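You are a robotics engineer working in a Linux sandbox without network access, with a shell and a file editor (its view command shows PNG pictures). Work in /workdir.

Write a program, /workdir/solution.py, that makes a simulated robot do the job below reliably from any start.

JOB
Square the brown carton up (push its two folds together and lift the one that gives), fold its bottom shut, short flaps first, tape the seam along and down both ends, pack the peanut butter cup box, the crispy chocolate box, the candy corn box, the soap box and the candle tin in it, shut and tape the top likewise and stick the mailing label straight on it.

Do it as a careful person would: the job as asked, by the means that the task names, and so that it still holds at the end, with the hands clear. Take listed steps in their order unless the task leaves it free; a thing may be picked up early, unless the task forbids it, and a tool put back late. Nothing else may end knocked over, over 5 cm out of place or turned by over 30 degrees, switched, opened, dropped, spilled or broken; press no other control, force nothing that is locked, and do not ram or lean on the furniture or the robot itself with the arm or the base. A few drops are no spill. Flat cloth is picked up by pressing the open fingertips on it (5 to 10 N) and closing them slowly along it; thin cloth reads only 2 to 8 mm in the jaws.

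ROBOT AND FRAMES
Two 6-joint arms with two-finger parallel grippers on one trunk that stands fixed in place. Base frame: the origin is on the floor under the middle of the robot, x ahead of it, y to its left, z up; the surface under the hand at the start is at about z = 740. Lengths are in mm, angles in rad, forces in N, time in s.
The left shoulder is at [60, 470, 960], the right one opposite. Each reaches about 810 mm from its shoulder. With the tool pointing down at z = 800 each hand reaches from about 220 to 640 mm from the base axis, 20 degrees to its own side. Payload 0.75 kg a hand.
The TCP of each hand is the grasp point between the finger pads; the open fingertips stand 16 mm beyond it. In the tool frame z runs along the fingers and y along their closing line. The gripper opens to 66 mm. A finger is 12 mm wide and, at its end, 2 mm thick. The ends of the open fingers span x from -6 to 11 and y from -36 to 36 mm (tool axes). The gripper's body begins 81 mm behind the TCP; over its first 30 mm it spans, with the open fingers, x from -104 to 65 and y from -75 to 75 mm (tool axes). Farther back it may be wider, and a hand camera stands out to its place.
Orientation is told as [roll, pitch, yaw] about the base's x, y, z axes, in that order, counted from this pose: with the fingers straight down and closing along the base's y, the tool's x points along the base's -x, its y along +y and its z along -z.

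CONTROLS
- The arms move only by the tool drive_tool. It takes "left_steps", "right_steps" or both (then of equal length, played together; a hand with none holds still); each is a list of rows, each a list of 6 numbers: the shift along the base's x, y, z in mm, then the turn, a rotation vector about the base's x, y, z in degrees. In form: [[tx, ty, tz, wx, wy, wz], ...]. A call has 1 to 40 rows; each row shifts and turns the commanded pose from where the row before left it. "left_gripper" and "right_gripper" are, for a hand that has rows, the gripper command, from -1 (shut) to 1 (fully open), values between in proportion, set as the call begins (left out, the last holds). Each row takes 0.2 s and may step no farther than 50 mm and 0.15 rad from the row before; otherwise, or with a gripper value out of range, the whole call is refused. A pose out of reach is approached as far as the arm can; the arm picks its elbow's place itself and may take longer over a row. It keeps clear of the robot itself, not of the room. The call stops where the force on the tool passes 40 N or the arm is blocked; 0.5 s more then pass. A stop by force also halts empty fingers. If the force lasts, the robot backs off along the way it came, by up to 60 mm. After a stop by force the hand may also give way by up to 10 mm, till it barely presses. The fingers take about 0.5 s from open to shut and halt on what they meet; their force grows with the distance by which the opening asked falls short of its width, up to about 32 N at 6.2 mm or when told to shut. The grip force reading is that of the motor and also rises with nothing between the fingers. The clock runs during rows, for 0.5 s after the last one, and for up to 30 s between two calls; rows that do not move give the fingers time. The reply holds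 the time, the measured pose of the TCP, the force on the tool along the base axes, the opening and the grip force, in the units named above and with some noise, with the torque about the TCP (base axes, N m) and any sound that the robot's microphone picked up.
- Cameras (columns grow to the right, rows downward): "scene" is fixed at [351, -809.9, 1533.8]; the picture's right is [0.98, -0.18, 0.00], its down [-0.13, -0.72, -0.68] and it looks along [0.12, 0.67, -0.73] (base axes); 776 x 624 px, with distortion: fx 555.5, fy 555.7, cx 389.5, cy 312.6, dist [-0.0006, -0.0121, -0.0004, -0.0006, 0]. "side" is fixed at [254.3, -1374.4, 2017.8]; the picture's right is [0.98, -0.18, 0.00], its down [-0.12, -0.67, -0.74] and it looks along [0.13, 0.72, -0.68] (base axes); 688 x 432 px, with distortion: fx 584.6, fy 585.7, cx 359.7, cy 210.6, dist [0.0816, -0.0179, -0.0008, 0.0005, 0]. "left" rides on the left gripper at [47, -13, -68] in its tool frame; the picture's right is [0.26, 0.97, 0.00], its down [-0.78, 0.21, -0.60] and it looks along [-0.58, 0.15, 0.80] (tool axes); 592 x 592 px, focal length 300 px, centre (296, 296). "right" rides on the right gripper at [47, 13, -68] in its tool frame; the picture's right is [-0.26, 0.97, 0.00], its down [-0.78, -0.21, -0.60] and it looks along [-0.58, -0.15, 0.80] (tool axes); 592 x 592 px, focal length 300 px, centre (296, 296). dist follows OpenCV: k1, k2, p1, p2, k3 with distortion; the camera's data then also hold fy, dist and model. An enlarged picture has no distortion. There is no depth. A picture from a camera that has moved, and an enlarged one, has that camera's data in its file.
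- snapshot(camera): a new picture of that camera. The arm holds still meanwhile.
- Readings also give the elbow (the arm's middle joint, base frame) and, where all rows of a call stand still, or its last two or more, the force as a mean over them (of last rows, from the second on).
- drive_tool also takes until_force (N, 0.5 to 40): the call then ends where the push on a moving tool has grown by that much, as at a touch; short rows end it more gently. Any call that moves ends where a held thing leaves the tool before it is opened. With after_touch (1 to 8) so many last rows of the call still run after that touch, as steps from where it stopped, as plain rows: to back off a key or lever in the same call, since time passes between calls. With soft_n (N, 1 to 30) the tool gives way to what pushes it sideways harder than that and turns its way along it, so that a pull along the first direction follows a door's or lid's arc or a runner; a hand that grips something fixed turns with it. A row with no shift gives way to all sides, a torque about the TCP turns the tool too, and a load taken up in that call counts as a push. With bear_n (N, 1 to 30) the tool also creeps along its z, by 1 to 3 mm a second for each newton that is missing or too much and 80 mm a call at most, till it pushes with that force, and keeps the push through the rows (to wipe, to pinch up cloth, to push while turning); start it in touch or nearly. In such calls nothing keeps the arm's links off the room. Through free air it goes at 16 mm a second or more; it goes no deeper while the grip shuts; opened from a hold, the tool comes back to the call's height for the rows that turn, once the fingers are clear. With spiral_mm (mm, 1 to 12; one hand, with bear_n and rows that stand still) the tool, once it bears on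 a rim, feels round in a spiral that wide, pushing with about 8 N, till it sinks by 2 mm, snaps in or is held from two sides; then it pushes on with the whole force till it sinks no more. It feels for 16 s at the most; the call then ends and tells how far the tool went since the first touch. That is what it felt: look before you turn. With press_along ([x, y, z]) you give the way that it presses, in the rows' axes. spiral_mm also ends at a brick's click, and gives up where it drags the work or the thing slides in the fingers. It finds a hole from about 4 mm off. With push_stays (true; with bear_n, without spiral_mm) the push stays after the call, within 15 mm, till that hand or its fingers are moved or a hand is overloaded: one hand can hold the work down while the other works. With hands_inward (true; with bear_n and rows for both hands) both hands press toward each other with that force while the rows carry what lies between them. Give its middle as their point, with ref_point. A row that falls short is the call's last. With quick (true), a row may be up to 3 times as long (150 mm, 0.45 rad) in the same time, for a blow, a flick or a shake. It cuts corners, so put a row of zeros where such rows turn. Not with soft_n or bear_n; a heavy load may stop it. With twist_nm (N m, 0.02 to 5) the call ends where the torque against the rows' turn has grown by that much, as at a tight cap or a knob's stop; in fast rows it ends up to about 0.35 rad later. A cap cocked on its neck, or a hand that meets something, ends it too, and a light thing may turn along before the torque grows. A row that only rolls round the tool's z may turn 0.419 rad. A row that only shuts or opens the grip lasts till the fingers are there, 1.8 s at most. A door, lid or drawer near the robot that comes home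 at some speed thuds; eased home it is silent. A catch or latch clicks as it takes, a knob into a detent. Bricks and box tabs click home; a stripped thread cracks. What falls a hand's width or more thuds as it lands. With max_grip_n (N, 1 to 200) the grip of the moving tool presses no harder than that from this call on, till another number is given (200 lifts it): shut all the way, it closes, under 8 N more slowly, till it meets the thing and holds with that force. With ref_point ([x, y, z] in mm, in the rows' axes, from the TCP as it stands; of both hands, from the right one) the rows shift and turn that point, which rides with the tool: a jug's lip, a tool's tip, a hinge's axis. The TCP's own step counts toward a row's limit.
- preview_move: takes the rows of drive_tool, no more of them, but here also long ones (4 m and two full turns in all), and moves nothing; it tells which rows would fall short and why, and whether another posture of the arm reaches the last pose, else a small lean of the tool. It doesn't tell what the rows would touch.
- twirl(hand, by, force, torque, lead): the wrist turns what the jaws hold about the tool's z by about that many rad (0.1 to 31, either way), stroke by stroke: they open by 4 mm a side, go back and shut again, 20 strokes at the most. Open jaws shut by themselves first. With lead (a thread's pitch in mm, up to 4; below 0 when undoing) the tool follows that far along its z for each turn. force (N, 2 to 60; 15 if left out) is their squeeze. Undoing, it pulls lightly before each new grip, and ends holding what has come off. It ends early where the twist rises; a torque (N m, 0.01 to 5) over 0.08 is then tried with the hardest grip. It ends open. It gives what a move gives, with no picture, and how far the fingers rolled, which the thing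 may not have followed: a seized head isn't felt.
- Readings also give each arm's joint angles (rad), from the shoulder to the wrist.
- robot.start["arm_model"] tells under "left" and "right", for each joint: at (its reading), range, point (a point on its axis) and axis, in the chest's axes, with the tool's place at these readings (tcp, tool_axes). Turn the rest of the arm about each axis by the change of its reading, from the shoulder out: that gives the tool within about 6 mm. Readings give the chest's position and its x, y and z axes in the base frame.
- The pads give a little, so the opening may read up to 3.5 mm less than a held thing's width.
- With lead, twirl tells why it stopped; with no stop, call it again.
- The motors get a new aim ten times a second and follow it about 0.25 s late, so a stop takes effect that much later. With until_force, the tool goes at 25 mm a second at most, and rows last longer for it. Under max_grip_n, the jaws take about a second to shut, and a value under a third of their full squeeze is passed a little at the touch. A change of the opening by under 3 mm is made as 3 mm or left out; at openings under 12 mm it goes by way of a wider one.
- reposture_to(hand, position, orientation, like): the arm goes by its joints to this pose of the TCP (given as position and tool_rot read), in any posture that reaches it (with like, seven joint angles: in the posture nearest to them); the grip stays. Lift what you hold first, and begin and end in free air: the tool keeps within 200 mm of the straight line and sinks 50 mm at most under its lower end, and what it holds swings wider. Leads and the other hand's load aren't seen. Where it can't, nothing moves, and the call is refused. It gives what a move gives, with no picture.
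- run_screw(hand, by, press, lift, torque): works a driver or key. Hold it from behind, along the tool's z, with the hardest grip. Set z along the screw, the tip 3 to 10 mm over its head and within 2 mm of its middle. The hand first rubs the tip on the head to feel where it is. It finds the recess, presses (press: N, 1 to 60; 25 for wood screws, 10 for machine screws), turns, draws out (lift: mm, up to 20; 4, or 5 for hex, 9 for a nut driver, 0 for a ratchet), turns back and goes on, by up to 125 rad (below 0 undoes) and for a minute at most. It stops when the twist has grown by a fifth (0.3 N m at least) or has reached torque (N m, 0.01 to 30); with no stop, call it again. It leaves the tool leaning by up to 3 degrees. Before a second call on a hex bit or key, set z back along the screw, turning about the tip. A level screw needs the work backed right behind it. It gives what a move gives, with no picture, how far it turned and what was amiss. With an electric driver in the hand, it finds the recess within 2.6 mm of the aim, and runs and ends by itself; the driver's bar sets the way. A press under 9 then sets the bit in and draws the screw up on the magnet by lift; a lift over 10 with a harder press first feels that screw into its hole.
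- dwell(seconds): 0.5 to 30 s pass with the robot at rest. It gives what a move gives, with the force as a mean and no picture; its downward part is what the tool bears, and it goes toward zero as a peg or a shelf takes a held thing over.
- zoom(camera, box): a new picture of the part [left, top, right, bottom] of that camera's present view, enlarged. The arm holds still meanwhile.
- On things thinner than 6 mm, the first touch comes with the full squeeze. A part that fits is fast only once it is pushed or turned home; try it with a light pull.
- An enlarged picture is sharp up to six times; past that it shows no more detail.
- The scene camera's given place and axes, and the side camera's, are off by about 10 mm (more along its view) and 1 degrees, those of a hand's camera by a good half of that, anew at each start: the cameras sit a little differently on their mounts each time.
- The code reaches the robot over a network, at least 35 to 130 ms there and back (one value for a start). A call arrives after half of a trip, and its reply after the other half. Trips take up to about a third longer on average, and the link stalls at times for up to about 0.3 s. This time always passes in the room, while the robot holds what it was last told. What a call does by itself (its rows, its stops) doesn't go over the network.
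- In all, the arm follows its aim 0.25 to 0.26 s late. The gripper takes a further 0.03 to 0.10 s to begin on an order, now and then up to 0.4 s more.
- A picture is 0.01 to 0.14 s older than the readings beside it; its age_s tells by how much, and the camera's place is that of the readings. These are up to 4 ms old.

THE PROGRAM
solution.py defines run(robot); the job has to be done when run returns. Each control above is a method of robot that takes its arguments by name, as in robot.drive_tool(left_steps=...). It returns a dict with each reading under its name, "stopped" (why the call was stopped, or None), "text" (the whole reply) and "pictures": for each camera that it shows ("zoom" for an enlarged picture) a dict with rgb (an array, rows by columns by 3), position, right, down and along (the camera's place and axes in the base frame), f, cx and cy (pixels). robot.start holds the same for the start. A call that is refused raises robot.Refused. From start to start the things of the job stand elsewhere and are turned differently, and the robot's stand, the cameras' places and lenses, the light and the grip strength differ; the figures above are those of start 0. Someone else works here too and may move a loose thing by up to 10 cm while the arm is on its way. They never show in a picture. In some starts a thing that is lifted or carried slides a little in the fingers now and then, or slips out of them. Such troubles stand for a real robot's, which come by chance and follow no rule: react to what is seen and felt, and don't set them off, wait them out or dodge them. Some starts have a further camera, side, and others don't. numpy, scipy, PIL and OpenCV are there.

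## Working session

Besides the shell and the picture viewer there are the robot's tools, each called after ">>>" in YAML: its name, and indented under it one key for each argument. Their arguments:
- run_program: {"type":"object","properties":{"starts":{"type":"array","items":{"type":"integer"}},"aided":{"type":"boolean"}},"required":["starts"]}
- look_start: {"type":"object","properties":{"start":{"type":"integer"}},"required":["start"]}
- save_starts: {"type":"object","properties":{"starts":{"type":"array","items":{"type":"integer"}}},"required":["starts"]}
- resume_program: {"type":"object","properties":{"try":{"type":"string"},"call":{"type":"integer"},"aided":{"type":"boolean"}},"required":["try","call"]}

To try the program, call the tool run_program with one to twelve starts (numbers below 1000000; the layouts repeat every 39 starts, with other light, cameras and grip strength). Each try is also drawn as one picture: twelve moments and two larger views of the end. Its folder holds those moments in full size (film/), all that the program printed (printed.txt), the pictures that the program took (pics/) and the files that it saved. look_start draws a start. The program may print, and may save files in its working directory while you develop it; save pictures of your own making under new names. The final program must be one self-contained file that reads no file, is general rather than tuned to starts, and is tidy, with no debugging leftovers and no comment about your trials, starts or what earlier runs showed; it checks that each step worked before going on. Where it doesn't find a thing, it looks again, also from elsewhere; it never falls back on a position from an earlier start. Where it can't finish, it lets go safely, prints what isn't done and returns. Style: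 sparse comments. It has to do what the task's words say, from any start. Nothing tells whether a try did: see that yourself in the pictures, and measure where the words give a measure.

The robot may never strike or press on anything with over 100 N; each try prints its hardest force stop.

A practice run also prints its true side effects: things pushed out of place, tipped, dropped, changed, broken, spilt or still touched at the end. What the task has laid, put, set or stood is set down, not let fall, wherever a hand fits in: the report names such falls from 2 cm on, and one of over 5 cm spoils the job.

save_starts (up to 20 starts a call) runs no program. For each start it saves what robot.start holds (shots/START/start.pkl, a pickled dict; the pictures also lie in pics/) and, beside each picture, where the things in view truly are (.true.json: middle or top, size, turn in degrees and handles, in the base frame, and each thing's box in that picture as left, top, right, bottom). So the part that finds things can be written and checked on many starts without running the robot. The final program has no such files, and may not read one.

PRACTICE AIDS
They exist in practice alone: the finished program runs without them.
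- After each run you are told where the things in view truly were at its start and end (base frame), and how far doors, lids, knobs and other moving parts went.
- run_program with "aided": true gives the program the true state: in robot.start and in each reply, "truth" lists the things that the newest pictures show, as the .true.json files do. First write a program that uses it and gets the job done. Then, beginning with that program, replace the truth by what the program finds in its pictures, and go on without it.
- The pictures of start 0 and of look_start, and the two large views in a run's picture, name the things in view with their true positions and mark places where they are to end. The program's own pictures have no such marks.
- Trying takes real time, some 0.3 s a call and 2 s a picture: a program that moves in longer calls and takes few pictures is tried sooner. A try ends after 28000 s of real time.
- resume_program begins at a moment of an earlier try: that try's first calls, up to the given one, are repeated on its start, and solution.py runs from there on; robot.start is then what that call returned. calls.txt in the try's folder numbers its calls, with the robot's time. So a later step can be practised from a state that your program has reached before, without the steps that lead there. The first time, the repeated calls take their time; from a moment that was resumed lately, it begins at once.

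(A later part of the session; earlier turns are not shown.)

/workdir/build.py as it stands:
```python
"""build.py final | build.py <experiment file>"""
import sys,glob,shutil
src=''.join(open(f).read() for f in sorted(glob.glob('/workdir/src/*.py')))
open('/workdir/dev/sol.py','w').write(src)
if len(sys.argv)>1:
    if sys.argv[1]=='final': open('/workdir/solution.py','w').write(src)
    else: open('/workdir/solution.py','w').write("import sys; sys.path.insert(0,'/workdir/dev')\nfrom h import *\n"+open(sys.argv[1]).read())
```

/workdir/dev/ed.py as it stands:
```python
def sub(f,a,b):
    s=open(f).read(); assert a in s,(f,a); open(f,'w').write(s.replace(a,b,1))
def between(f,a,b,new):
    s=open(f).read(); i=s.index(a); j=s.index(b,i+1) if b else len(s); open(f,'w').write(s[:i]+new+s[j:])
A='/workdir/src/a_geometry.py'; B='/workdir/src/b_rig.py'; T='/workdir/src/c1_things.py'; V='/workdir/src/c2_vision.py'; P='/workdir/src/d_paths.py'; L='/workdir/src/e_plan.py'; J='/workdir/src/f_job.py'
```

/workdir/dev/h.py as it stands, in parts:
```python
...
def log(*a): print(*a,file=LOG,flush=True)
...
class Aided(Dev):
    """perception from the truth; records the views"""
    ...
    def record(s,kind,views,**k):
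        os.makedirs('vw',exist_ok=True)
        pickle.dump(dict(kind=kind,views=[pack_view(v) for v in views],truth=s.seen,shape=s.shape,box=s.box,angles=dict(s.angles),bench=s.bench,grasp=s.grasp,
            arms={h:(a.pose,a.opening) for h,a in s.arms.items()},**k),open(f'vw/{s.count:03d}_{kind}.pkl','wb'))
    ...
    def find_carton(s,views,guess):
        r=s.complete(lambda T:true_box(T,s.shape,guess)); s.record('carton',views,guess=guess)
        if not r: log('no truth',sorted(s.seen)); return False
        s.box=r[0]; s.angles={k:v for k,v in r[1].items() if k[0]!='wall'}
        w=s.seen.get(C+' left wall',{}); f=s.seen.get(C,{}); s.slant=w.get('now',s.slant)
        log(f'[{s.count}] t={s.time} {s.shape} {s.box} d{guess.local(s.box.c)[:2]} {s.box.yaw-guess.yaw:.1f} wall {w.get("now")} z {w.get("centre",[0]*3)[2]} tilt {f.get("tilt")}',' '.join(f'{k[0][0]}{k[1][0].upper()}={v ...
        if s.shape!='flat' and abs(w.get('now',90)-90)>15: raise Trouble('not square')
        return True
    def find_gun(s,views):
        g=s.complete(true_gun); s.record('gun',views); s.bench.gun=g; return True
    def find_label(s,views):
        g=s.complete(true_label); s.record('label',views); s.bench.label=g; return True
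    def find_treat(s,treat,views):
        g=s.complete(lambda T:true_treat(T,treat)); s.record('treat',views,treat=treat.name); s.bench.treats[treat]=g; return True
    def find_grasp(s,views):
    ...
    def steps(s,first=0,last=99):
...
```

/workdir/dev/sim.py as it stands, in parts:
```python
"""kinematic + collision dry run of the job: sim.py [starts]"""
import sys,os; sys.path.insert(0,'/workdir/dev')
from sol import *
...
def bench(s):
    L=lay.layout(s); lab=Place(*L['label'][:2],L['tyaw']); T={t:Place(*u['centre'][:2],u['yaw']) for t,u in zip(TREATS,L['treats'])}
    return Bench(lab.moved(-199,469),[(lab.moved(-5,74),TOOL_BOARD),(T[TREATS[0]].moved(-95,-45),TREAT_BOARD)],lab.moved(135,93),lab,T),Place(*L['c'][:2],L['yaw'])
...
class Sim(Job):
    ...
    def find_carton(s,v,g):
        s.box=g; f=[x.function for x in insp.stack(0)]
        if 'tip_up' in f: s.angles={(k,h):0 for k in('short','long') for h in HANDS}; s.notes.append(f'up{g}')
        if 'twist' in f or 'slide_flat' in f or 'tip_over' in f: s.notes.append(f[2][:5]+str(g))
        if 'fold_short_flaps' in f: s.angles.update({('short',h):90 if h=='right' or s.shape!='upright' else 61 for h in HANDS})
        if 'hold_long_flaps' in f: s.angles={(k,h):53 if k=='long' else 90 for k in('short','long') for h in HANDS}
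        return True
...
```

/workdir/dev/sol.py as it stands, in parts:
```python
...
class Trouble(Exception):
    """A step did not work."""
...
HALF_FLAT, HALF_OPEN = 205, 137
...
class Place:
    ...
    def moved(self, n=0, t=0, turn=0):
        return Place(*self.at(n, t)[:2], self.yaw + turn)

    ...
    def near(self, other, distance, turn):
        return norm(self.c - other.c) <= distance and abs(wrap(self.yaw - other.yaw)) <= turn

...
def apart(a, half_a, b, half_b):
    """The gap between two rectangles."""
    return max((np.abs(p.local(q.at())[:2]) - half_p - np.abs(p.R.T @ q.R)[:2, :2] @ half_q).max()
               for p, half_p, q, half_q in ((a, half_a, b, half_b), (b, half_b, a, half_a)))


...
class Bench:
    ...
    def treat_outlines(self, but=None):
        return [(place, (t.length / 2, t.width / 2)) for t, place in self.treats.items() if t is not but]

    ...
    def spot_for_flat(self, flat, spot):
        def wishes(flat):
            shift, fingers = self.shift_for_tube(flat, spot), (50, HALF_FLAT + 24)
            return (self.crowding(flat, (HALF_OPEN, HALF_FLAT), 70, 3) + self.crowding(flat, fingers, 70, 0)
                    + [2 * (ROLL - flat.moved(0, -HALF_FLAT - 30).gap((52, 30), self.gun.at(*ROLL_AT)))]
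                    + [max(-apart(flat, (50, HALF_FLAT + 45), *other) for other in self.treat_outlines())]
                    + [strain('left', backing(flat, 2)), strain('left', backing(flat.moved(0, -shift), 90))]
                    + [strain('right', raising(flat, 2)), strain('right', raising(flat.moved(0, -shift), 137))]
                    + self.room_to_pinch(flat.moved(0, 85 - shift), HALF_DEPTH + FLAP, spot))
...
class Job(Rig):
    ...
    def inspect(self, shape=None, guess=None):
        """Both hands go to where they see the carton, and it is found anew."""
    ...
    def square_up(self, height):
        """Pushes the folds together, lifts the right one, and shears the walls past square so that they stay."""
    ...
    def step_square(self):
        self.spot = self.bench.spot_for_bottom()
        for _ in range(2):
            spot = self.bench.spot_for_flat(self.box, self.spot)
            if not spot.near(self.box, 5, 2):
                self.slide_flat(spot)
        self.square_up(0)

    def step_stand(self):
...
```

View /workdir/v/a.png

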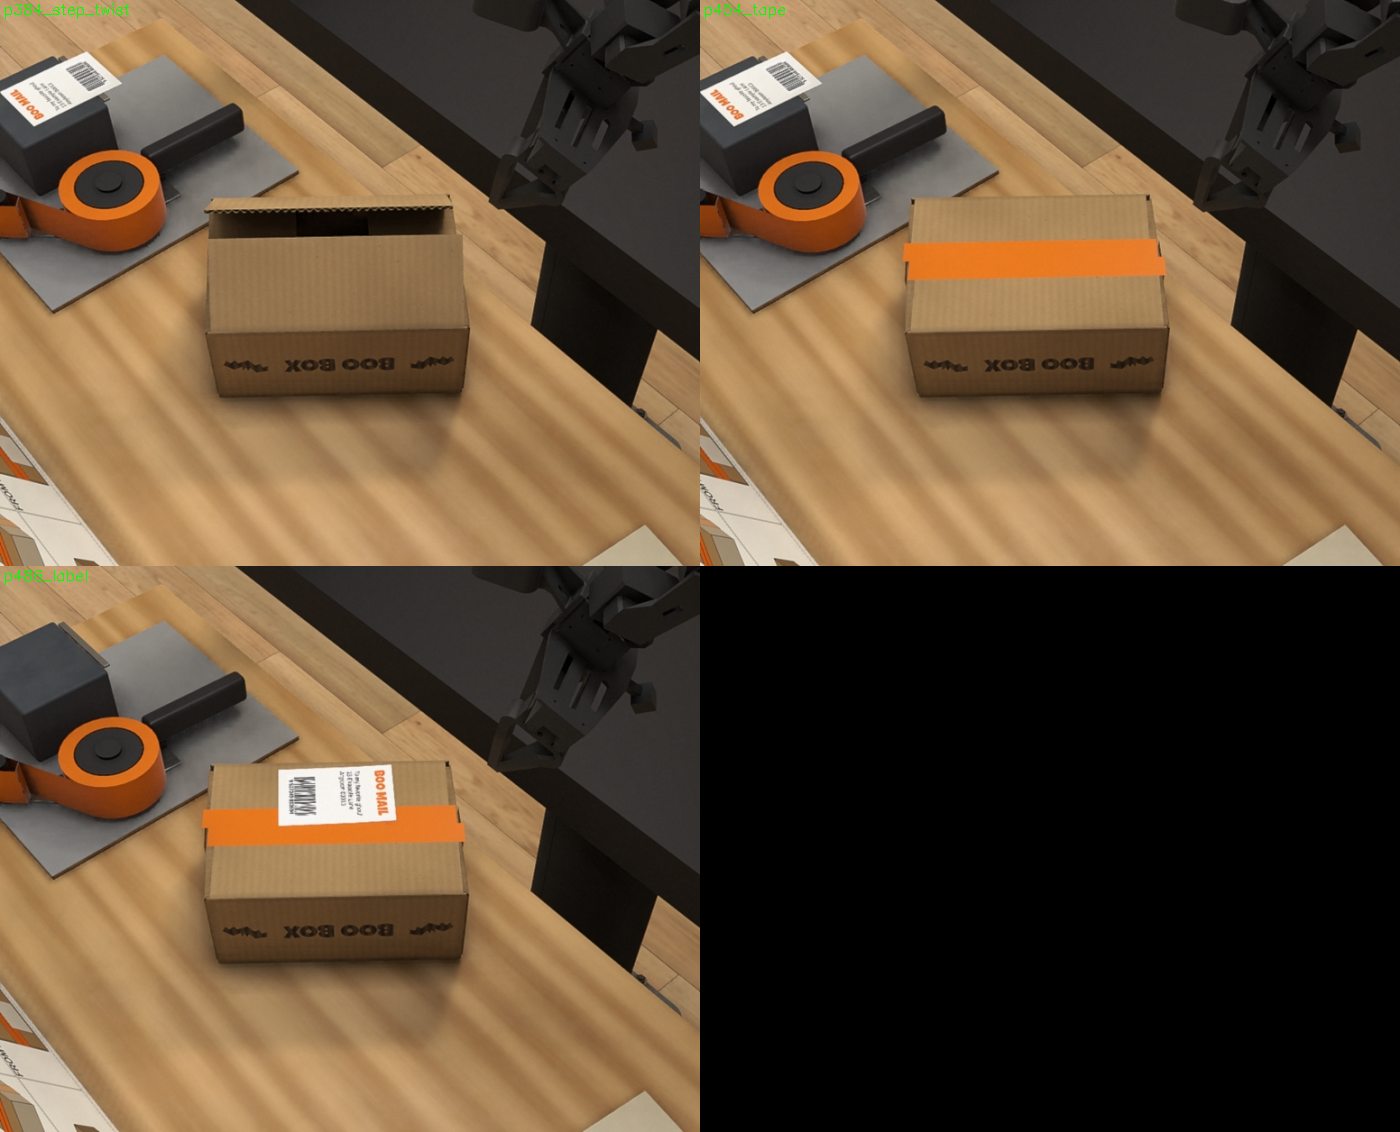

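```bash
cd /workdir; ls runs/098*/ runs/098*/pics runs/098*/vw runs/098*/film
```

```text
runs/098_start16/:
calls.txt
film
film.png
log.txt
p384_step_twist.png
p454_tape.png
p486_label.png
pics
printed.txt
rec.pkl
solution.py
st
vw

runs/098_start16/film:
00_653s.png
01_697s.png
02_697s.png
03_734s.png
04_773s.png
05_773s.png
06_819s.png
07_819s.png
08_864s.png
09_914s.png
10_914s.png
11_943s.png

runs/098_start16/pics:
437_left.json
437_left.png
438_right.json
438_right.png
439_zoom.json
439_zoom.png
443_right.json
443_right.png
445_right.json
445_right.png
455_left.json
455_left.png
456_right.json
456_right.png
511_left.json
511_left.png
512_right.json
512_right.png
513_zoom.json
513_zoom.png
515_right.json
515_right.png
527_left.json
527_left.png
528_right.json
528_right.png
544_left.json
544_left.png
545_right.json
545_right.png
546_zoom.json
546_zoom.png

runs/098_start16/vw:
383_carton.pkl
387_gun.pkl
389_gun.pkl
400_grasp.pkl
453_carton.pkl
456_label.pkl
468_inhand.pkl
485_carton.pkl
```

View /workdir/runs/098_start16/film.png

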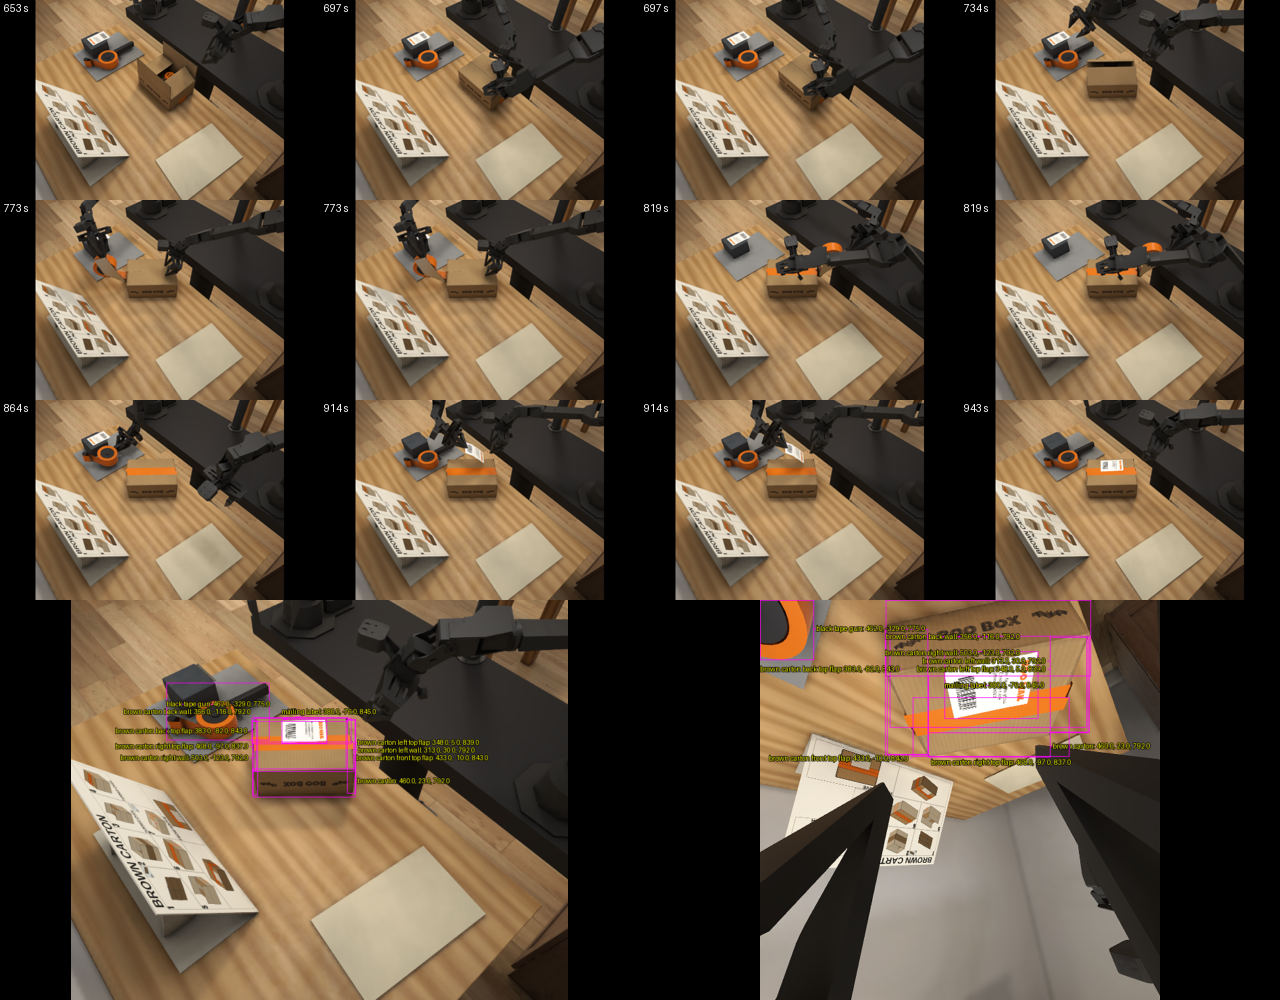

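```bash
cd /workdir && cat > /tmp/e.py <<'EOF'
import sys; sys.path.insert(0,'/workdir/dev')
from ed import *
sub(J,"""        self.square_up(0)
""","""        for height in (0, -1.5, 1.5, -3):
            try:
                self.square_up(height)
            except Trouble as trouble:
                print(trouble)
                self.inspect()
            if self.slant > 80:
                return
        raise Trouble('the carton is not square')
""")
sub('/workdir/dev/h.py',"if s.shape!='flat' and abs(w.get('now',90)-90)>15: raise Trouble('not square')","if s.shape not in('flat','tube') and abs(w.get('now',90)-90)>15: raise Trouble('not square')")
sub('/workdir/dev/h.py',"s.bench.treats[treat]=g; return True","old=s.bench.treats[treat]; s.bench.treats[treat]=g; s.moved(treat.name,old,g); return True\n    def moved(s,name,old,new):\n        if not old.near(new,4,4): log('  MOVED',s.count,name,old,new)")
sub('/workdir/dev/h.py',"s.record('gun',views); s.bench.gun=g;","s.record('gun',views); s.moved('gun',s.bench.gun,g); s.bench.gun=g;")
sub('/workdir/dev/h.py',"s.record('label',views); s.bench.label=g;","s.record('label',views); s.moved('label',s.bench.label,g); s.bench.label=g;")
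sub('/workdir/dev/sim.py',"        if 'tip_up' in f:","        if 'square_up' in f: s.slant=90\n        if 'tip_up' in f:")
EOF
python3 /tmp/e.py; cat > exp/full.py <<'EOF'
import builtins; sol.print=lambda *a: log('  PRINT',*a)
def run(robot):
    b=Aided(robot); b.steps()
EOF
python3 build.py exp/full.py; python3 dev/sim.py 22 35 5 10 -v; python3 dev/lay.py 2>/dev/null | head -45
```

```text
22 t=871 calls=378 pics=75 cpu=6 (393.5, 32.4) turned -30.0 slide(424.9, 42.2) 0.5 up(385.0, 0.0) 0.0 twist(375.5, -24.7) 58.9 twist(385.0, 0.0) 0.0 tip_o(425.0, 18.3) 0.0 up(370.3, 18.3) 2.1 twist(376.9, -22.0) 58.2
35 t=873 calls=378 pics=75 cpu=6 (489.0, 90.0) turned 0.0 slide(425.0, 90.0) 0.0 up(393.9, 0.4) -0.0 twist(388.4, -10.9) 58.4 twist(393.9, 0.4) -0.0 tip_o(425.0, 37.4) 0.0 up(389.3, 37.4) 0.2 twist(389.9, -15.0) 58.4
5 t=864 calls=378 pics=75 cpu=6 (395.0, 82.9) turned 15.0 slide(425.0, 83.9) -0.0 up(385.0, 0.0) 0.0 twist(350.9, -7.9) 62.1 twist(385.0, 0.0) 0.0 tip_o(425.0, 18.3) 0.0 up(370.3, 18.3) 2.1 twist(374.0, -19.8) 58.6
10 t=882 calls=379 pics=75 cpu=6 (393.6, -31.7) turned -5.0 slide(423.2, -22.6) -1.1 up(385.0, 0.0) 0.0 twist(398.9, -42.5) 55.8 twist(385.0, 0.0) 0.0 tip_o(425.0, 17.5) 0.0 up(369.5, 17.5) 2.2 twist(402.0, -40.3) 55.0
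roll_along_wall@1059:bot r reach 1 35:594
run_tape@1079:bot r reach 1 35:596
slide_flat@879:fla r q5 1 22:-0.0829
slide_flat@880:fla r q5 1 22:-0.0606
slide_flat@881:fla r q5 1 22:-0.0836
square_up@897:fla l hits cand 1 10:2.29
square_up@899:fla l hits cand 1 10:2.29
square_up@902:fla l hits cand 1 10:2.29
square_up@905:fla l hits cand 1 10:2.29
square_up@910:tub l hits cand 1 10:5.34
square_up@911:tub l hits cand 1 10:2.81
take_gun@1022:bot r hits carton 1 35:2.44
take_gun@1024:bot r hits carton 1 35:0.481
take_gun@1037:bot r hits carton 1 35:0.481
tip_up@923:on  l hits carton 1 35:-2.43
0 roll 129 tb 63 treat 117 brd 88; 1 roll 46 tb 37 treat 147 brd 120; 2 roll 92 tb 56 treat 80 brd 74; 3 roll 47 tb 3 treat 107 brd 81; 4 roll 61 tb 40 treat 56 brd 29; 5 roll 66 tb 57 treat 124 brd 98; 6 roll 55 tb -4 treat 171 brd 143; 7 roll 49 tb 40 treat 58 brd 44; 8 roll 116 tb 3 treat 199 brd 170; 9 roll 143 tb 109 treat 85 brd 57; 10 roll 103 tb 40 treat 72 brd 66; 11 roll 81 tb 72 treat 106 brd 80; 12 roll 55 tb 28 treat 197 brd 169; 13 roll 42 tb 20 treat 162 brd 107; 14 roll 66 tb 29 treat 172 brd 143; 15 roll 30 tb 21 treat 122 brd 95; 16 roll 61 tb 40 treat 142 brd 116; 17 roll 61 tb 40 treat 188 brd 161; 18 roll 44 tb 33 treat 107 brd 81; 19 roll 129 tb 62 treat 101 brd 78; 20 roll 78 tb 62 treat 78 brd 68; 21 roll 110 tb 101 treat 145 brd 126; 22 roll 157 tb 71 treat 217 brd 190; 23 roll 18 tb 3 treat 113 brd 99; 24 roll 61 tb 40 treat 69 brd 38; 25 roll 28 tb 16 treat 232 brd 203; 26 roll 32 tb 22 treat 99 brd 70; 27 roll 150 tb 100 treat 133 brd 104; 28 roll 88 tb 32 treat 121 brd 90; 29 roll 61 tb 40 treat 75 brd 24; 30 roll 61 tb 40 treat 116 brd 87; 31 roll 83 tb 58 treat 103 brd 73; 32 roll 48 tb 17 treat 139 brd 65; 33 roll 122 tb 27 treat 187 brd 159; 34 roll 44 tb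 21 treat 197 brd 144; 35 roll 61 tb 40 treat 62 brd 45; 36 roll 61 tb 40 treat 154 brd 127; 37 roll 61 tb 40 treat 140 brd 109; 38 roll 21 tb 12 treat 184 brd 151; 
```

```bash
cd /workdir && cat > /tmp/e.py <<'EOF'
import sys; sys.path.insert(0,'/workdir/dev')
from ed import *
sub(L,"""[max(-apart(flat, (50, HALF_FLAT + 45), *other) for other in self.treat_outlines())]""","""[max(-apart(flat, (42, HALF_FLAT + 85), *other) for other in self.treat_outlines())]""")
EOF
python3 /tmp/e.py; python3 build.py exp/full.py; N=2 python3 dev/sim.py | cut -c1-200
```

```text
slide_flat@879:fla r q5 1 22:-0.0829
slide_flat@880:fla r q5 1 22:-0.0606
slide_flat@881:fla r q5 1 22:-0.0836
square_up@897:fla l hits cand 1 29:2.29
square_up@899:fla l hits cand 1 29:2.29
square_up@902:fla l hits cand 1 29:2.29
square_up@905:fla l hits cand 1 29:2.29
square_up@905:fla r reach 2 28:598 36:596
square_up@910:tub l hits cand 3 29:1.96 4:0.637 10:-0.902
square_up@910:tub l hits card 1 9:-2.98
square_up@910:tub l hits cris 1 7:-1.4
square_up@910:tub l hits pean 1 4:-1.36
square_up@910:tub r reach 2 28:602 36:599
square_up@911:tub l hits cand 1 29:-2.74
square_up@911:tub l hits card 1 9:-1.49
square_up@911:tub l hits cris 1 7:-1.92
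square_up@912:tub r limit2 2 36:-0.042 28:-0.0423
square_up@912:tub r reach 2 36:621 28:619
square_up@914:tub r limit2 2 36:-0.0496 28:-0.0499
square_up@914:tub r reach 2 36:618 28:617
```

>>> run_program:
  starts: [22,35,5,10]
  aided: true

```text
start 22: the program ran to its end; ended at 939 s after 465 calls; force stops 0; side effects: none; picture: runs/099_start22/film.png
truly, at the start (base frame, mm): brown carton middle [436.0, 106.0, 742.0], turned -120.0 degrees; peanut butter cup box middle [509.0, 563.0, 760.0], turned 17.0 degrees; brown carton inside top [398.0, 128.0, 828.0], turned -120.0 degrees; crispy chocolate box middle [536.0, 474.0, 759.0], turned 19.0 degrees; candy corn box middle [380.0, 524.0, 761.0], turned 14.0 degrees; soap box middle [411.0, 437.0, 761.0], turned 17.0 degrees; candle tin middle [311.0, 447.0, 764.0], turned -73.0 degrees; mailing label middle [433.0, -428.0, 821.0], turned -89.0 degrees; label feeder middle [459.0, -428.0, 783.0], turned -89.0 degrees; treat board middle [431.0, 493.0, 743.0], turned -73.0 degrees; tool board middle [427.0, -354.0, 743.0], turned -89.0 degrees; black tape gun middle [425.0, -286.0, 775.0], turned 1.0 degrees; brown carton left bottom flap middle [376.0, 181.0, 749.0], turned to 0.0 degrees (shut 90.0, open 0.0); brown carton front bottom flap middle [355.0, 153.0, 742.0], turned to 0.0 degrees (shut 90.0, open 0.0); brown carton left wall middle [454.0, 136.0, 749.0], turned to 2.0 degrees (shut 90.0, open 0.0)
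truly, at the end (base frame, mm): brown carton middle [420.0, 48.0, 792.0], turned -34.0 degrees; peanut butter cup box middle [331.0, -46.0, 760.0], turned -33.0 degrees; brown carton inside top [371.0, -24.0, 748.0], turned -34.0 degrees; crispy chocolate box middle [370.0, 12.0, 759.0], turned -35.0 degrees; candy corn box middle [374.0, 17.0, 787.0], turned -35.0 degrees; soap box middle [473.0, 511.0, 761.0], turned 16.0 degrees; candle tin middle [360.0, -63.0, 791.0], turned -101.0 degrees; mailing label middle [342.0, -52.0, 845.0], turned 57.0 degrees; brown carton left top flap middle [310.0, 20.0, 839.0], turned to 89.9 degrees (shut 90.0, open 0.0); brown carton back top flap middle [352.0, -64.0, 843.0], turned to 90.0 degrees (shut 90.0, open 0.0); brown carton front top flap middle [396.0, 12.0, 843.0], turned to 90.2 degrees (shut 90.0, open 0.0); brown carton back wall middle [327.0, -99.0, 792.0], turned to 92.2 degrees (shut 90.0, open 0.0); brown carton right top flap middle [438.0, -72.0, 837.0], turned to 92.7 degrees (shut 90.0, open 0.0); brown carton left wall middle [273.0, 43.0, 792.0], turned to 87.8 degrees (shut 90.0, open 0.0); black tape gun middle [427.0, -294.0, 775.0], turned 0.0 degrees; brown carton right wall middle [474.0, -95.0, 792.0], turned to 87.8 degrees (shut 90.0, open 0.0)
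truly, parts that move: brown carton left bottom flap turns from 90 (shut) to 0 (open) degrees: 0 at the start, -0.4 to 152.7 on the way, 89.7 at the end; brown carton front bottom flap turns from 90 (shut) to 0 (open) degrees: 0 at the start, -0.2 to 90.4 on the way, 90 at the end; brown carton left wall turns from 90 (shut) to 0 (open) degrees: 2 at the start, 2 to 135 on the way, 87.8 at the end; brown carton left top flap turns from 90 (shut) to 0 (open) degrees: 0 at the start, -1 to 100.8 on the way, 89.9 at the end; brown carton right top flap turns from 90 (shut) to 0 (open) degrees: -0 at the start, -0.7 to 152.9 on the way, 92.7 at the end; brown carton back top flap turns from 90 (shut) to 0 (open) degrees: 0 at the start, -0.4 to 90.3 on the way, 90 at the end; brown carton right wall turns from 90 (shut) to 0 (open) degrees: 2 at the start, 2 to 135 on the way, 87.8 at the end; brown carton front top flap turns from 90 (shut) to 0 (open) degrees: 0 at the start, -0.9 to 90.3 on the way, 90.2 at the end

start 35: the program ran to its end; ended at 333 s after 183 calls; force stops 2, the hardest at 40 N; side effects: parcel gun is still touched; picture: runs/099_start35/film.png
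truly, at the start (base frame, mm): brown carton middle [489.0, 175.0, 742.0], turned -90.0 degrees; peanut butter cup box middle [438.0, 590.0, 760.0], turned 101.0 degrees; brown carton inside top [444.0, 175.0, 828.0], turned -90.0 degrees; crispy chocolate box middle [529.0, 609.0, 759.0], turned 103.0 degrees; candy corn box middle [465.0, 458.0, 761.0], turned 98.0 degrees; soap box middle [555.0, 481.0, 761.0], turned 101.0 degrees; candle tin middle [536.0, 383.0, 764.0], turned 11.0 degrees; mailing label middle [514.0, -369.0, 821.0], turned -90.0 degrees; brown carton back bottom flap middle [395.0, 5.0, 752.0], turned to 0.0 degrees (shut 90.0, open 0.0); brown carton right bottom flap middle [399.0, -30.0, 745.0], turned to -0.0 degrees (shut 90.0, open 0.0); brown carton front bottom flap middle [395.0, 175.0, 742.0], turned to 0.0 degrees (shut 90.0, open 0.0); brown carton left bottom flap middle [399.0, 210.0, 749.0], turned to 0.0 degrees (shut 90.0, open 0.0); brown carton back wall middle [489.0, 5.0, 752.0], turned to 178.0 degrees (shut 90.0, open 0.0); brown carton right wall middle [489.0, -30.0, 745.0], turned to 2.0 degrees (shut 90.0, open 0.0); brown carton left wall middle [489.0, 210.0, 749.0], turned to 2.0 degrees (shut 90.0, open 0.0); brown carton back top flap middle [583.0, 5.0, 752.0], turned to 0.0 degrees (shut 90.0, open 0.0)
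truly, at the end (base frame, mm): brown carton middle [307.0, -78.0, 880.0], turned -33.0 degrees; peanut butter cup box middle [438.0, 590.0, 760.0], turned 101.0 degrees; brown carton inside top [346.0, -4.0, 930.0], turned -33.0 degrees; crispy chocolate box middle [529.0, 609.0, 759.0], turned 103.0 degrees; candy corn box middle [465.0, 458.0, 761.0], turned 98.0 degrees; soap box middle [555.0, 481.0, 761.0], turned 101.0 degrees; candle tin middle [536.0, 383.0, 764.0], turned 11.0 degrees; mailing label middle [514.0, -369.0, 821.0], turned -90.0 degrees; black tape gun middle [221.0, 85.0, 1076.0], turned -33.0 degrees; brown carton left bottom flap middle [283.0, 35.0, 917.0], turned to 94.2 degrees (shut 90.0, open 0.0); brown carton left wall middle [255.0, 58.0, 868.0], turned to 87.7 degrees (shut 90.0, open 0.0); brown carton back bottom flap middle [374.0, 30.0, 939.0], turned to 90.3 degrees (shut 90.0, open 0.0); brown carton front bottom flap middle [322.0, -41.0, 933.0], turned to 90.3 degrees (shut 90.0, open 0.0); brown carton back wall middle [405.0, 65.0, 892.0], turned to 92.3 degrees (shut 90.0, open 0.0); brown carton right bottom flap middle [416.0, -46.0, 942.0], turned to 92.9 degrees (shut 90.0, open 0.0); brown carton left top flap middle [269.0, 57.0, 779.0], turned to -0.9 degrees (shut 90.0, open 0.0)
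truly, parts that move: brown carton back bottom flap turns from 90 (shut) to 0 (open) degrees: 0 at the start, -0.5 to 90.4 on the way, 90.3 at the end; brown carton right bottom flap turns from 90 (shut) to 0 (open) degrees: -0 at the start, -1.1 to 153.2 on the way, 92.9 at the end; brown carton front bottom flap turns from 90 (shut) to 0 (open) degrees: 0 at the start, -1 to 90.5 on the way, 90.3 at the end; brown carton left bottom flap turns from 90 (shut) to 0 (open) degrees: 0 at the start, -0.2 to 155.4 on the way, 94.2 at the end; brown carton back wall turns from 90 (shut) to 0 (open) degrees: 178 at the start, 45 to 178 on the way, 92.3 at the end; brown carton right wall turns from 90 (shut) to 0 (open) degrees: 2 at the start, 2 to 135 on the way, 87.7 at the end; brown carton left wall turns from 90 (shut) to 0 (open) degrees: 2 at the start, 2 to 135 on the way, 87.7 at the end; brown carton back top flap turns from 90 (shut) to 0 (open) degrees: 0 at the start, -4.6 to 1.3 on the way, 1.3 at the end

start 5: the program ran to its end; ended at 77 s after 67 calls; force stops 1, the hardest at 40 N; side effects: none; picture: runs/099_start5/film.png
truly, at the start (base frame, mm): brown carton middle [373.0, 165.0, 742.0], turned -75.0 degrees; peanut butter cup box middle [529.0, 491.0, 760.0], turned -11.0 degrees; brown carton inside top [330.0, 154.0, 828.0], turned -75.0 degrees; crispy chocolate box middle [511.0, 400.0, 759.0], turned -9.0 degrees; candy corn box middle [396.0, 517.0, 761.0], turned -14.0 degrees; soap box middle [383.0, 425.0, 761.0], turned -11.0 degrees; candle tin middle [299.0, 481.0, 764.0], turned -101.0 degrees; mailing label middle [414.0, -385.0, 821.0], turned -93.0 degrees; brown carton back bottom flap middle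 [326.0, -23.0, 752.0], turned to 0.0 degrees (shut 90.0, open 0.0); brown carton front bottom flap middle [282.0, 141.0, 742.0], turned to 0.0 degrees (shut 90.0, open 0.0); brown carton back wall middle [416.0, 1.0, 752.0], turned to 178.0 degrees (shut 90.0, open 0.0); brown carton left bottom flap middle [277.0, 176.0, 749.0], turned to 0.0 degrees (shut 90.0, open 0.0); brown carton left wall middle [364.0, 199.0, 749.0], turned to 2.0 degrees (shut 90.0, open 0.0); brown carton back top flap middle [507.0, 25.0, 752.0], turned to 0.0 degrees (shut 90.0, open 0.0); treat board middle [427.0, 465.0, 743.0], turned -101.0 degrees; brown carton front top flap middle [463.0, 189.0, 742.0], turned to 0.0 degrees (shut 90.0, open 0.0)
truly, at the end (base frame, mm): brown carton middle [422.0, 146.0, 742.0], turned -89.0 degrees; peanut butter cup box middle [529.0, 491.0, 760.0], turned -11.0 degrees; brown carton inside top [378.0, 146.0, 828.0], turned -89.0 degrees; crispy chocolate box middle [511.0, 400.0, 759.0], turned -9.0 degrees; candy corn box middle [396.0, 517.0, 761.0], turned -14.0 degrees; soap box middle [383.0, 425.0, 761.0], turned -11.0 degrees; candle tin middle [299.0, 481.0, 764.0], turned -101.0 degrees; mailing label middle [414.0, -385.0, 821.0], turned -93.0 degrees; brown carton back wall middle [424.0, -23.0, 764.0], turned to 173.9 degrees (shut 90.0, open 0.0); brown carton left wall middle [422.0, 182.0, 755.0], turned to 6.1 degrees (shut 90.0, open 0.0); brown carton back bottom flap middle [331.0, -24.0, 764.0], turned to -0.6 degrees (shut 90.0, open 0.0); brown carton back top flap middle [518.0, -22.0, 764.0], turned to -0.1 degrees (shut 90.0, open 0.0); brown carton left bottom flap middle [332.0, 181.0, 755.0], turned to 0.2 degrees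 (shut 90.0, open 0.0); black tape gun middle [415.0, -242.0, 775.0], turned -3.0 degrees; brown carton left top flap middle [512.0, 183.0, 755.0], turned to -0.0 degrees (shut 90.0, open 0.0); brown carton front bottom flap middle [329.0, 145.0, 742.0], turned to 0.2 degrees (shut 90.0, open 0.0)
truly, parts that move: brown carton back bottom flap turns from 90 (shut) to 0 (open) degrees: 0 at the start, -0.6 to 0 on the way, -0.6 at the end; brown carton front bottom flap turns from 90 (shut) to 0 (open) degrees: 0 at the start, 0 to 0.3 on the way, 0.2 at the end; brown carton back wall turns from 90 (shut) to 0 (open) degrees: 178 at the start, 151.9 to 178 on the way, 173.9 at the end; brown carton left bottom flap turns from 90 (shut) to 0 (open) degrees: 0 at the start, 0 to 0.2 on the way, 0.2 at the end; brown carton left wall turns from 90 (shut) to 0 (open) degrees: 2 at the start, 2 to 28.1 on the way, 6.1 at the end; brown carton back top flap turns from 90 (shut) to 0 (open) degrees: 0 at the start, -0.1 to 0 on the way, -0.1 at the end; brown carton front top flap turns from 90 (shut) to 0 (open) degrees: 0 at the start, 0 to 0.1 on the way, 0.1 at the end; brown carton left top flap turns from 90 (shut) to 0 (open) degrees: 0 at the start, 0 to 0 on the way, -0 at the end

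start 10: the program ran to its end; ended at 108 s after 63 calls; force stops 1, the hardest at 47 N; side effects: parcel left bottom is still touched; parcel right bottom is still touched; picture: runs/099_start10/film.png
truly, at the start (base frame, mm): brown carton middle [401.0, 53.0, 742.0], turned -95.0 degrees; peanut butter cup box middle [482.0, 500.0, 760.0], turned 61.0 degrees; brown carton inside top [357.0, 57.0, 828.0], turned -95.0 degrees; crispy chocolate box middle [564.0, 455.0, 759.0], turned 63.0 degrees; candy corn box middle [417.0, 382.0, 761.0], turned 58.0 degrees; soap box middle [501.0, 341.0, 761.0], turned 61.0 degrees; candle tin middle [423.0, 278.0, 764.0], turned -29.0 degrees; mailing label middle [477.0, -487.0, 821.0], turned -88.0 degrees; brown carton back wall middle [385.0, -116.0, 752.0], turned to 178.0 degrees (shut 90.0, open 0.0); brown carton back bottom flap middle [292.0, -108.0, 752.0], turned to 0.0 degrees (shut 90.0, open 0.0); brown carton front bottom flap middle [308.0, 62.0, 742.0], turned to 0.0 degrees (shut 90.0, open 0.0); brown carton left wall middle [404.0, 88.0, 749.0], turned to 2.0 degrees (shut 90.0, open 0.0); brown carton left bottom flap middle [315.0, 96.0, 749.0], turned to 0.0 degrees (shut 90.0, open 0.0); brown carton right wall middle [382.0, -152.0, 745.0], turned to 2.0 degrees (shut 90.0, open 0.0); brown carton back top flap middle [479.0, -125.0, 752.0], turned to 0.0 degrees (shut 90.0, open 0.0); brown carton front top flap middle [494.0, 44.0, 742.0], turned to 0.0 degrees (shut 90.0, open 0.0)
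truly, at the end (base frame, mm): brown carton middle [388.0, -14.0, 848.0], turned -87.0 degrees; peanut butter cup box middle [482.0, 500.0, 760.0], turned 61.0 degrees; brown carton inside top [436.0, -11.0, 933.0], turned -87.0 degrees; crispy chocolate box middle [564.0, 455.0, 759.0], turned 63.0 degrees; candy corn box middle [417.0, 382.0, 761.0], turned 58.0 degrees; soap box middle [501.0, 341.0, 761.0], turned 61.0 degrees; candle tin middle [423.0, 278.0, 764.0], turned -29.0 degrees; mailing label middle [477.0, -487.0, 821.0], turned -88.0 degrees; brown carton left bottom flap middle [404.0, 111.0, 971.0], turned to -3.7 degrees (shut 90.0, open 0.0); brown carton right bottom flap middle [418.0, -133.0, 971.0], turned to 2.2 degrees (shut 90.0, open 0.0); brown carton back bottom flap middle [469.0, -10.0, 1009.0], turned to 24.1 degrees (shut 90.0, open 0.0); brown carton left wall middle [454.0, 111.0, 896.0], turned to 89.6 degrees (shut 90.0, open 0.0); brown carton right wall middle [468.0, -132.0, 896.0], turned to 89.6 degrees (shut 90.0, open 0.0); brown carton front bottom flap middle [338.0, -17.0, 927.0], turned to 1.2 degrees (shut 90.0, open 0.0); brown carton back wall middle [533.0, -6.0, 943.0], turned to 90.4 degrees (shut 90.0, open 0.0); brown carton left top flap middle [503.0, 114.0, 821.0], turned to 0.4 degrees (shut 90.0, open 0.0)
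truly, parts that move: brown carton back wall turns from 90 (shut) to 0 (open) degrees: 178 at the start, 45 to 178 on the way, 90.4 at the end; brown carton back bottom flap turns from 90 (shut) to 0 (open) degrees: 0 at the start, 0 to 54.1 on the way, 24.1 at the end; brown carton front bottom flap turns from 90 (shut) to 0 (open) degrees: 0 at the start, 0 to 4.7 on the way, 1.2 at the end; brown carton left wall turns from 90 (shut) to 0 (open) degrees: 2 at the start, 2 to 135 on the way, 89.6 at the end; brown carton left bottom flap turns from 90 (shut) to 0 (open) degrees: 0 at the start, -3.7 to 0 on the way, -3.7 at the end; brown carton right wall turns from 90 (shut) to 0 (open) degrees: 2 at the start, 2 to 135 on the way, 89.6 at the end; brown carton back top flap turns from 90 (shut) to 0 (open) degrees: 0 at the start, 0 to 0 on the way, 0 at the end; brown carton front top flap turns from 90 (shut) to 0 (open) degrees: 0 at the start, 0 to 0.1 on the way, 0.1 at the end
```

```bash
cd /workdir; for d in $(ls -d runs/* | tail -4); do echo $d; cut -c1-200 $d/log.txt; done
```

```text
runs/099_start10
--- 0 survey call 0 t=0
things (393.6, -31.7) turned -5.0 {'name': 'treat board', 'centre': [476.0, 395.0, 743.0], 'size': [200.0, 320.0, 6.0], 'yaw': -29.0, 'tilt': 0, 'foot_top_z': [740.0, 746.0]} {'name': 'tool board', 'c
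[24] t=27.0 flat (393.6, -31.7) turned -5.0 d[0. 0.] 0.0 wall 2.0 z 749.0 tilt 0 
--- 1 step_square call 25 t=27.0
[35] t=43.8 flat (416.7, -28.1) turned 12.0 d[-0.8 -1.1] -0.9 wall 2.0 z 749.0 tilt 0 
[53] t=85.2 tube (416.0, -42.5) turned 13.3 d[ -3.6 -18.9] 1.3 wall 92.4 z 829.0 tilt 0 
--- 2 step_stand call 54 t=85.2
STOP 62 stopped in row 3 (left hand): the force on the tool passed its limit at 47 N (the readings are from after the 
TROUBLE stopped in row 3 (left hand): the force on the tool passed its limit at 47 N (the readings are from after the stop); the commanded pose is now the measured one
[62]  t=107.7 | l [ 394.6  109.7 1008.8] e[-0. -0. -0.] r0.0 F[ 1.  -1.4  4.5] o2.4 | r [ 416.9 -132.7 1014.7] e[-0. -0. -0.] r0.0 F[-4.7 -5.5 -0.8] o2.9
      C [388.0, -14.0, 848.0] y-87.0 t57, back B=24, back wall=90, front B=1, left B=-4, left T=0, left wall=90, right B=2, right wall=90
runs/099_start22
--- 0 survey call 0 t=0
things (393.5, 32.4) turned -30.0 {'name': 'treat board', 'centre': [431.0, 493.0, 743.0], 'size': [200.0, 320.0, 6.0], 'yaw': -73.0, 'tilt': 0, 'foot_top_z': [740.0, 746.0]} {'name': 'tool board', 'c
[24] t=29.1 flat (393.5, 32.4) turned -30.0 d[0. 0.] 0.0 wall 2.0 z 749.0 tilt 0 
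--- 1 step_square call 25 t=29.1
[35] t=49.9 flat (416.0, 41.0) turned 0.0 d[-9.2 -0.4] -0.3 wall 2.0 z 749.0 tilt 0 
[53] t=93.5 tube (413.5, -25.0) turned 1.2 d[ -2.5 -25. ] 1.2 wall 92.5 z 829.0 tilt 0 
--- 2 step_stand call 54 t=93.5
[66] t=123.1 bottom up (377.0, -7.0) turned -1.4 d[-8. -7.] -1.4 wall 90.3 z 876.0 tilt 90 sL=-0 sR=0 lR=0 lL=0
--- 3 step_bottom_short call 67 t=123.1
[77] t=160.2 bottom up (377.0, -13.5) turned -1.4 d[ 0.2 -6.5] -0.0 wall 89.5 z 876.0 tilt 90 sL=93 sR=94 lR=-0 lL=0
--- 4 step_bottom_long call 78 t=160.2
[89] t=191.3 bottom up (375.5, -16.5) turned 11.1 d[-1.4 -3. ] 12.5 wall 88.3 z 876.0 tilt 90 sL=93 sR=94 lR=53 lL=53
--- 5 step_twist call 90 t=191.3
[102] t=211.9 bottom up (371.5, -29.0) turned 57.2 d[-5.7  1.3] -1.7 wall 87.7 z 876.0 tilt 90 sL=93 sR=94 lR=53 lL=53
--- 6 tape call 103 t=211.9
  grasp [10.8 14.8 -1. ] [ 0.1 -2.1  0.1 -0.1 -1.7 -0.1  0.7 -0. ] 21.8
[165] t=357.1 bottom up (373.0, -28.5) turned 57.5 d[ 1.2 -1. ] 0.3 wall 87.7 z 876.0 tilt 90 sL=93 sR=94 lR=90 lL=90
  heard ripsnap, ripripriprip, riprip, riprip, ripriprip, ripripripripsnap
--- 7 step_turn_over call 166 t=357.1
[178] t=377.9 bottom up (382.5, -5.5) turned 2.6 d[-2.5 -5.5] 2.6 wall 87.7 z 876.0 tilt 90 sL=92 sR=93 lR=90 lL=90
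[188] t=405.7 on its side (421.5, 10.0) turned -1.2 d[-3.5 -8.3] -1.2 wall 87.8 z 828.0 tilt 180 
--- 8 step_stand call 189 t=405.7
[201] t=435.1 upright (363.5, 17.0) turned -0.2 d[-6.9 -1. ] -2.3 wall 87.8 z 792.0 tilt 90 sL=1 sR=-1 lL=-1 lR=1
--- 9 step_pack call 202 t=435.1
[225] t=472.9 upright (363.5, 17.0) turned -0.2 d[0. 0.] 0.0 wall 87.8 z 792.0 tilt 90 sL=1 sR=-1 lL=-1 lR=1
[248] t=508.5 upright (361.0, 18.0) turned 0.0 d[-2.5  1. ] 0.2 wall 87.8 z 792.0 tilt 90 sL=1 sR=-1 lL=-1 lR=1
[271] t=542.4 upright (361.0, 18.0) turned 0.0 d[0. 0.] 0.0 wall 87.8 z 792.0 tilt 90 sL=1 sR=-1 lL=-1 lR=1
  MOVED 276 soap box (411.0, 437.0) turned 17.0 (445.0, 483.0) turned 15.0
  MOVED 280 soap box (445.0, 483.0) turned 15.0 (467.0, 512.0) turned 15.0
[302] t=589.7 upright (361.0, 18.0) turned 0.0 d[0. 0.] 0.0 wall 87.8 z 792.0 tilt 90 sL=1 sR=-1 lL=-1 lR=1
[324] t=622.2 upright (361.0, 18.0) turned 0.0 d[0. 0.] 0.0 wall 87.8 z 792.0 tilt 90 sL=1 sR=-1 lL=-1 lR=1
--- 10 step_top_short call 325 t=622.2
[334] t=657.6 upright (364.0, 11.5) turned -1.9 d[ 3.  -6.5] -1.9 wall 87.8 z 792.0 tilt 90 sL=60 sR=93 lL=-1 lR=-0
--- 11 fold_long_flaps_over_contents call 335 t=657.6
[354] t=708.4 upright (360.5, 14.0) turned -0.2 d[-3.6  2.4] 1.7 wall 87.8 z 792.0 tilt 90 sL=89 sR=93 lL=53 lR=53
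--- 12 step_twist call 355 t=708.4
[364] t=726.7 upright (371.5, -26.5) turned 55.7 d[-6.7  2.2] -2.5 wall 87.8 z 792.0 tilt 90 sL=89 sR=93 lL=53 lR=53
--- 13 tape call 365 t=726.7
  MOVED 368 gun (566.9, -333.5) turned 1.0 (565.1, -346.5) turned -1.0
  grasp [10.2 16.1 -0.8] [ 0.1 -1.6  0.2 -0.2 -1.8 -0.2  0.8 -0. ] 21.8
[431] t=878.0 upright (372.5, -27.0) turned 55.5 d[ 0.2 -1.1] -0.2 wall 87.8 z 792.0 tilt 90 sL=90 sR=93 lL=90 lR=90
  heard ripsnap, ripripripripripriprip, riprip, ripriprip, riprip, ripsnap, ripsnap
--- 14 label call 432 t=878.0
  label in hand [ 27.3  20.  888. ] 56.0 42 (349.9, -60.0) turned 145.5
[463] t=937.5 upright (373.5, -26.0) turned 55.5 d[ 1.4 -0.3] 0.0 wall 87.8 z 792.0 tilt 90 sL=90 sR=93 lL=90 lR=90
runs/099_start35
--- 0 survey call 0 t=0
things (489.0, 90.0) turned 0.0 {'name': 'treat board', 'centre': [501.0, 506.0, 743.0], 'size': [200.0, 320.0, 6.0], 'yaw': 11.0, 'tilt': 0, 'foot_top_z': [740.0, 746.0]} {'name': 'tool board', 'cent
[24] t=27.9 flat (489.0, 90.0) turned 0.0 d[0. 0.] 0.0 wall 2.0 z 749.0 tilt 0 
--- 1 step_square call 25 t=27.9
[37] t=46.8 flat (428.0, 88.0) turned 0.0 d[ 3. -2.] 0.0 wall 2.0 z 749.0 tilt 0 
STOP 50 stopped in row 9 (left hand): the force on the tool passed its limit at 40 N (the readings are from after the 
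  PRINT stopped in row 9 (left hand): the force on the tool passed its limit at 40 N (the readings are from after the stop); the commanded pose is now the measured one
[54] t=70.9 tube (434.5, 63.0) turned -0.7 d[  6.5 -25. ] -0.7 wall 5.1 z 753.0 tilt 0 
STOP 66 stopped in row 8 (left hand): the force on the tool passed its limit at 40 N (the readings are from after the 
  PRINT stopped in row 8 (left hand): the force on the tool passed its limit at 40 N (the readings are from after the stop); the commanded pose is now the measured one
[70] t=95.3 tube (445.5, 59.0) turned -2.1 d[11.  -3.9] -1.4 wall 4.9 z 753.0 tilt 0 
[90] t=139.4 tube (437.5, -18.0) turned -0.7 d[ -5.1 -18.7] 1.4 wall 92.5 z 829.0 tilt 0 
  heard thudthud
--- 2 step_stand call 91 t=139.4
[105] t=169.8 bottom up (385.5, 1.0) turned -1.6 d[-8.4  0.6] -1.6 wall 91.1 z 876.0 tilt 90 sL=0 sR=-1 lR=0 lL=-0
--- 3 step_bottom_short call 106 t=169.8
[117] t=206.5 bottom up (384.0, 0.0) turned -2.8 d[-1.5 -1. ] -1.2 wall 90.1 z 876.0 tilt 90 sL=95 sR=93 lR=-1 lL=-0
--- 4 step_bottom_long call 118 t=206.5
[130] t=236.8 bottom up (368.0, -1.0) turned 7.1 d[-15.9  -1.8] 9.9 wall 87.7 z 874.0 tilt 88 sL=94 sR=93 lR=53 lL=53
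--- 5 step_twist call 131 t=236.8
[142] t=255.4 bottom up (380.0, -9.5) turned 57.5 d[-2.9  7.9] -1.0 wall 87.7 z 876.0 tilt 90 sL=94 sR=93 lR=53 lL=53
--- 6 tape call 143 t=255.4
  grasp [10.4 11.2  4. ] [  0.1 -12.3   0.2  -0.2 -11.6  -0.2   0.6   0.2] 21.8
TROUBLE the right hand cannot reach [ 186.  132. 1116.]
[182]  t=332.8 | l [ 400.9  329.7 1017.9] e[ 4.9 -0.3  9.9] r1.3 F[ 0.7 -0.5 -2.2] o65.5 | r [275.3  57.1 940.3] e[ 4.7 -3.  -9.2] r1.8 F[-0.2 -9.3 -3.9] o21.8
      C [307.0, -78.0, 880.0] y-33.0 t86, back B=90, back wall=92, front B=90, left B=94, left T=-1, left wall=88, right B=93
runs/099_start5
--- 0 survey call 0 t=0
things (395.0, 82.9) turned 15.0 {'name': 'treat board', 'centre': [427.0, 465.0, 743.0], 'size': [200.0, 320.0, 6.0], 'yaw': -101.0, 'tilt': 0, 'foot_top_z': [740.0, 746.0]} {'name': 'tool board', 'c
[24] t=28.5 flat (395.0, 82.9) turned 15.0 d[0. 0.] 0.0 wall 2.0 z 749.0 tilt 0 
--- 1 step_square call 25 t=28.5
[34] t=44.9 flat (423.5, 82.0) turned 1.0 d[-1.4 -2. ] 1.1 wall 2.0 z 749.0 tilt 0 
STOP 44 stopped in row 8 (left hand): the force on the tool passed its limit at 40 N (the readings are from after the 
  PRINT stopped in row 8 (left hand): the force on the tool passed its limit at 40 N (the readings are from after the stop); the commanded pose is now the measured one
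no truth ['black tape gun', 'brown carton', 'brown carton back bottom flap', 'brown carton back top flap', 'brown carton back wall', 'brown carton front bottom flap', 'brown carton inside', 'brown car
no truth ['black tape gun', 'brown carton', 'brown carton back bottom flap', 'brown carton back top flap', 'brown carton back wall', 'brown carton front bottom flap', 'brown carton inside', 'brown car
no truth ['black tape gun', 'brown carton', 'brown carton back bottom flap', 'brown carton back top flap', 'brown carton back wall', 'brown carton front bottom flap', 'brown carton inside', 'brown car
TROUBLE the carton is not to be seen
[66]  t=76.5 | l [ 408.8  251.9 1039.8] e[ 5.  -0.5  6.3] r0.6 F[-2.3  1.1 -0.7] o65.9 | r [ 433.   -80.4 1041.2] e[-0.1  8.8  7.7] r1.7 F[-5.4 -2.8 -1.4] o65.9
      C [422.0, 146.0, 742.0] y-89.0 t0, back B=-1, back T=-0, back wall=174, front B=0, left B=0, left T=-0, left wall=6
```

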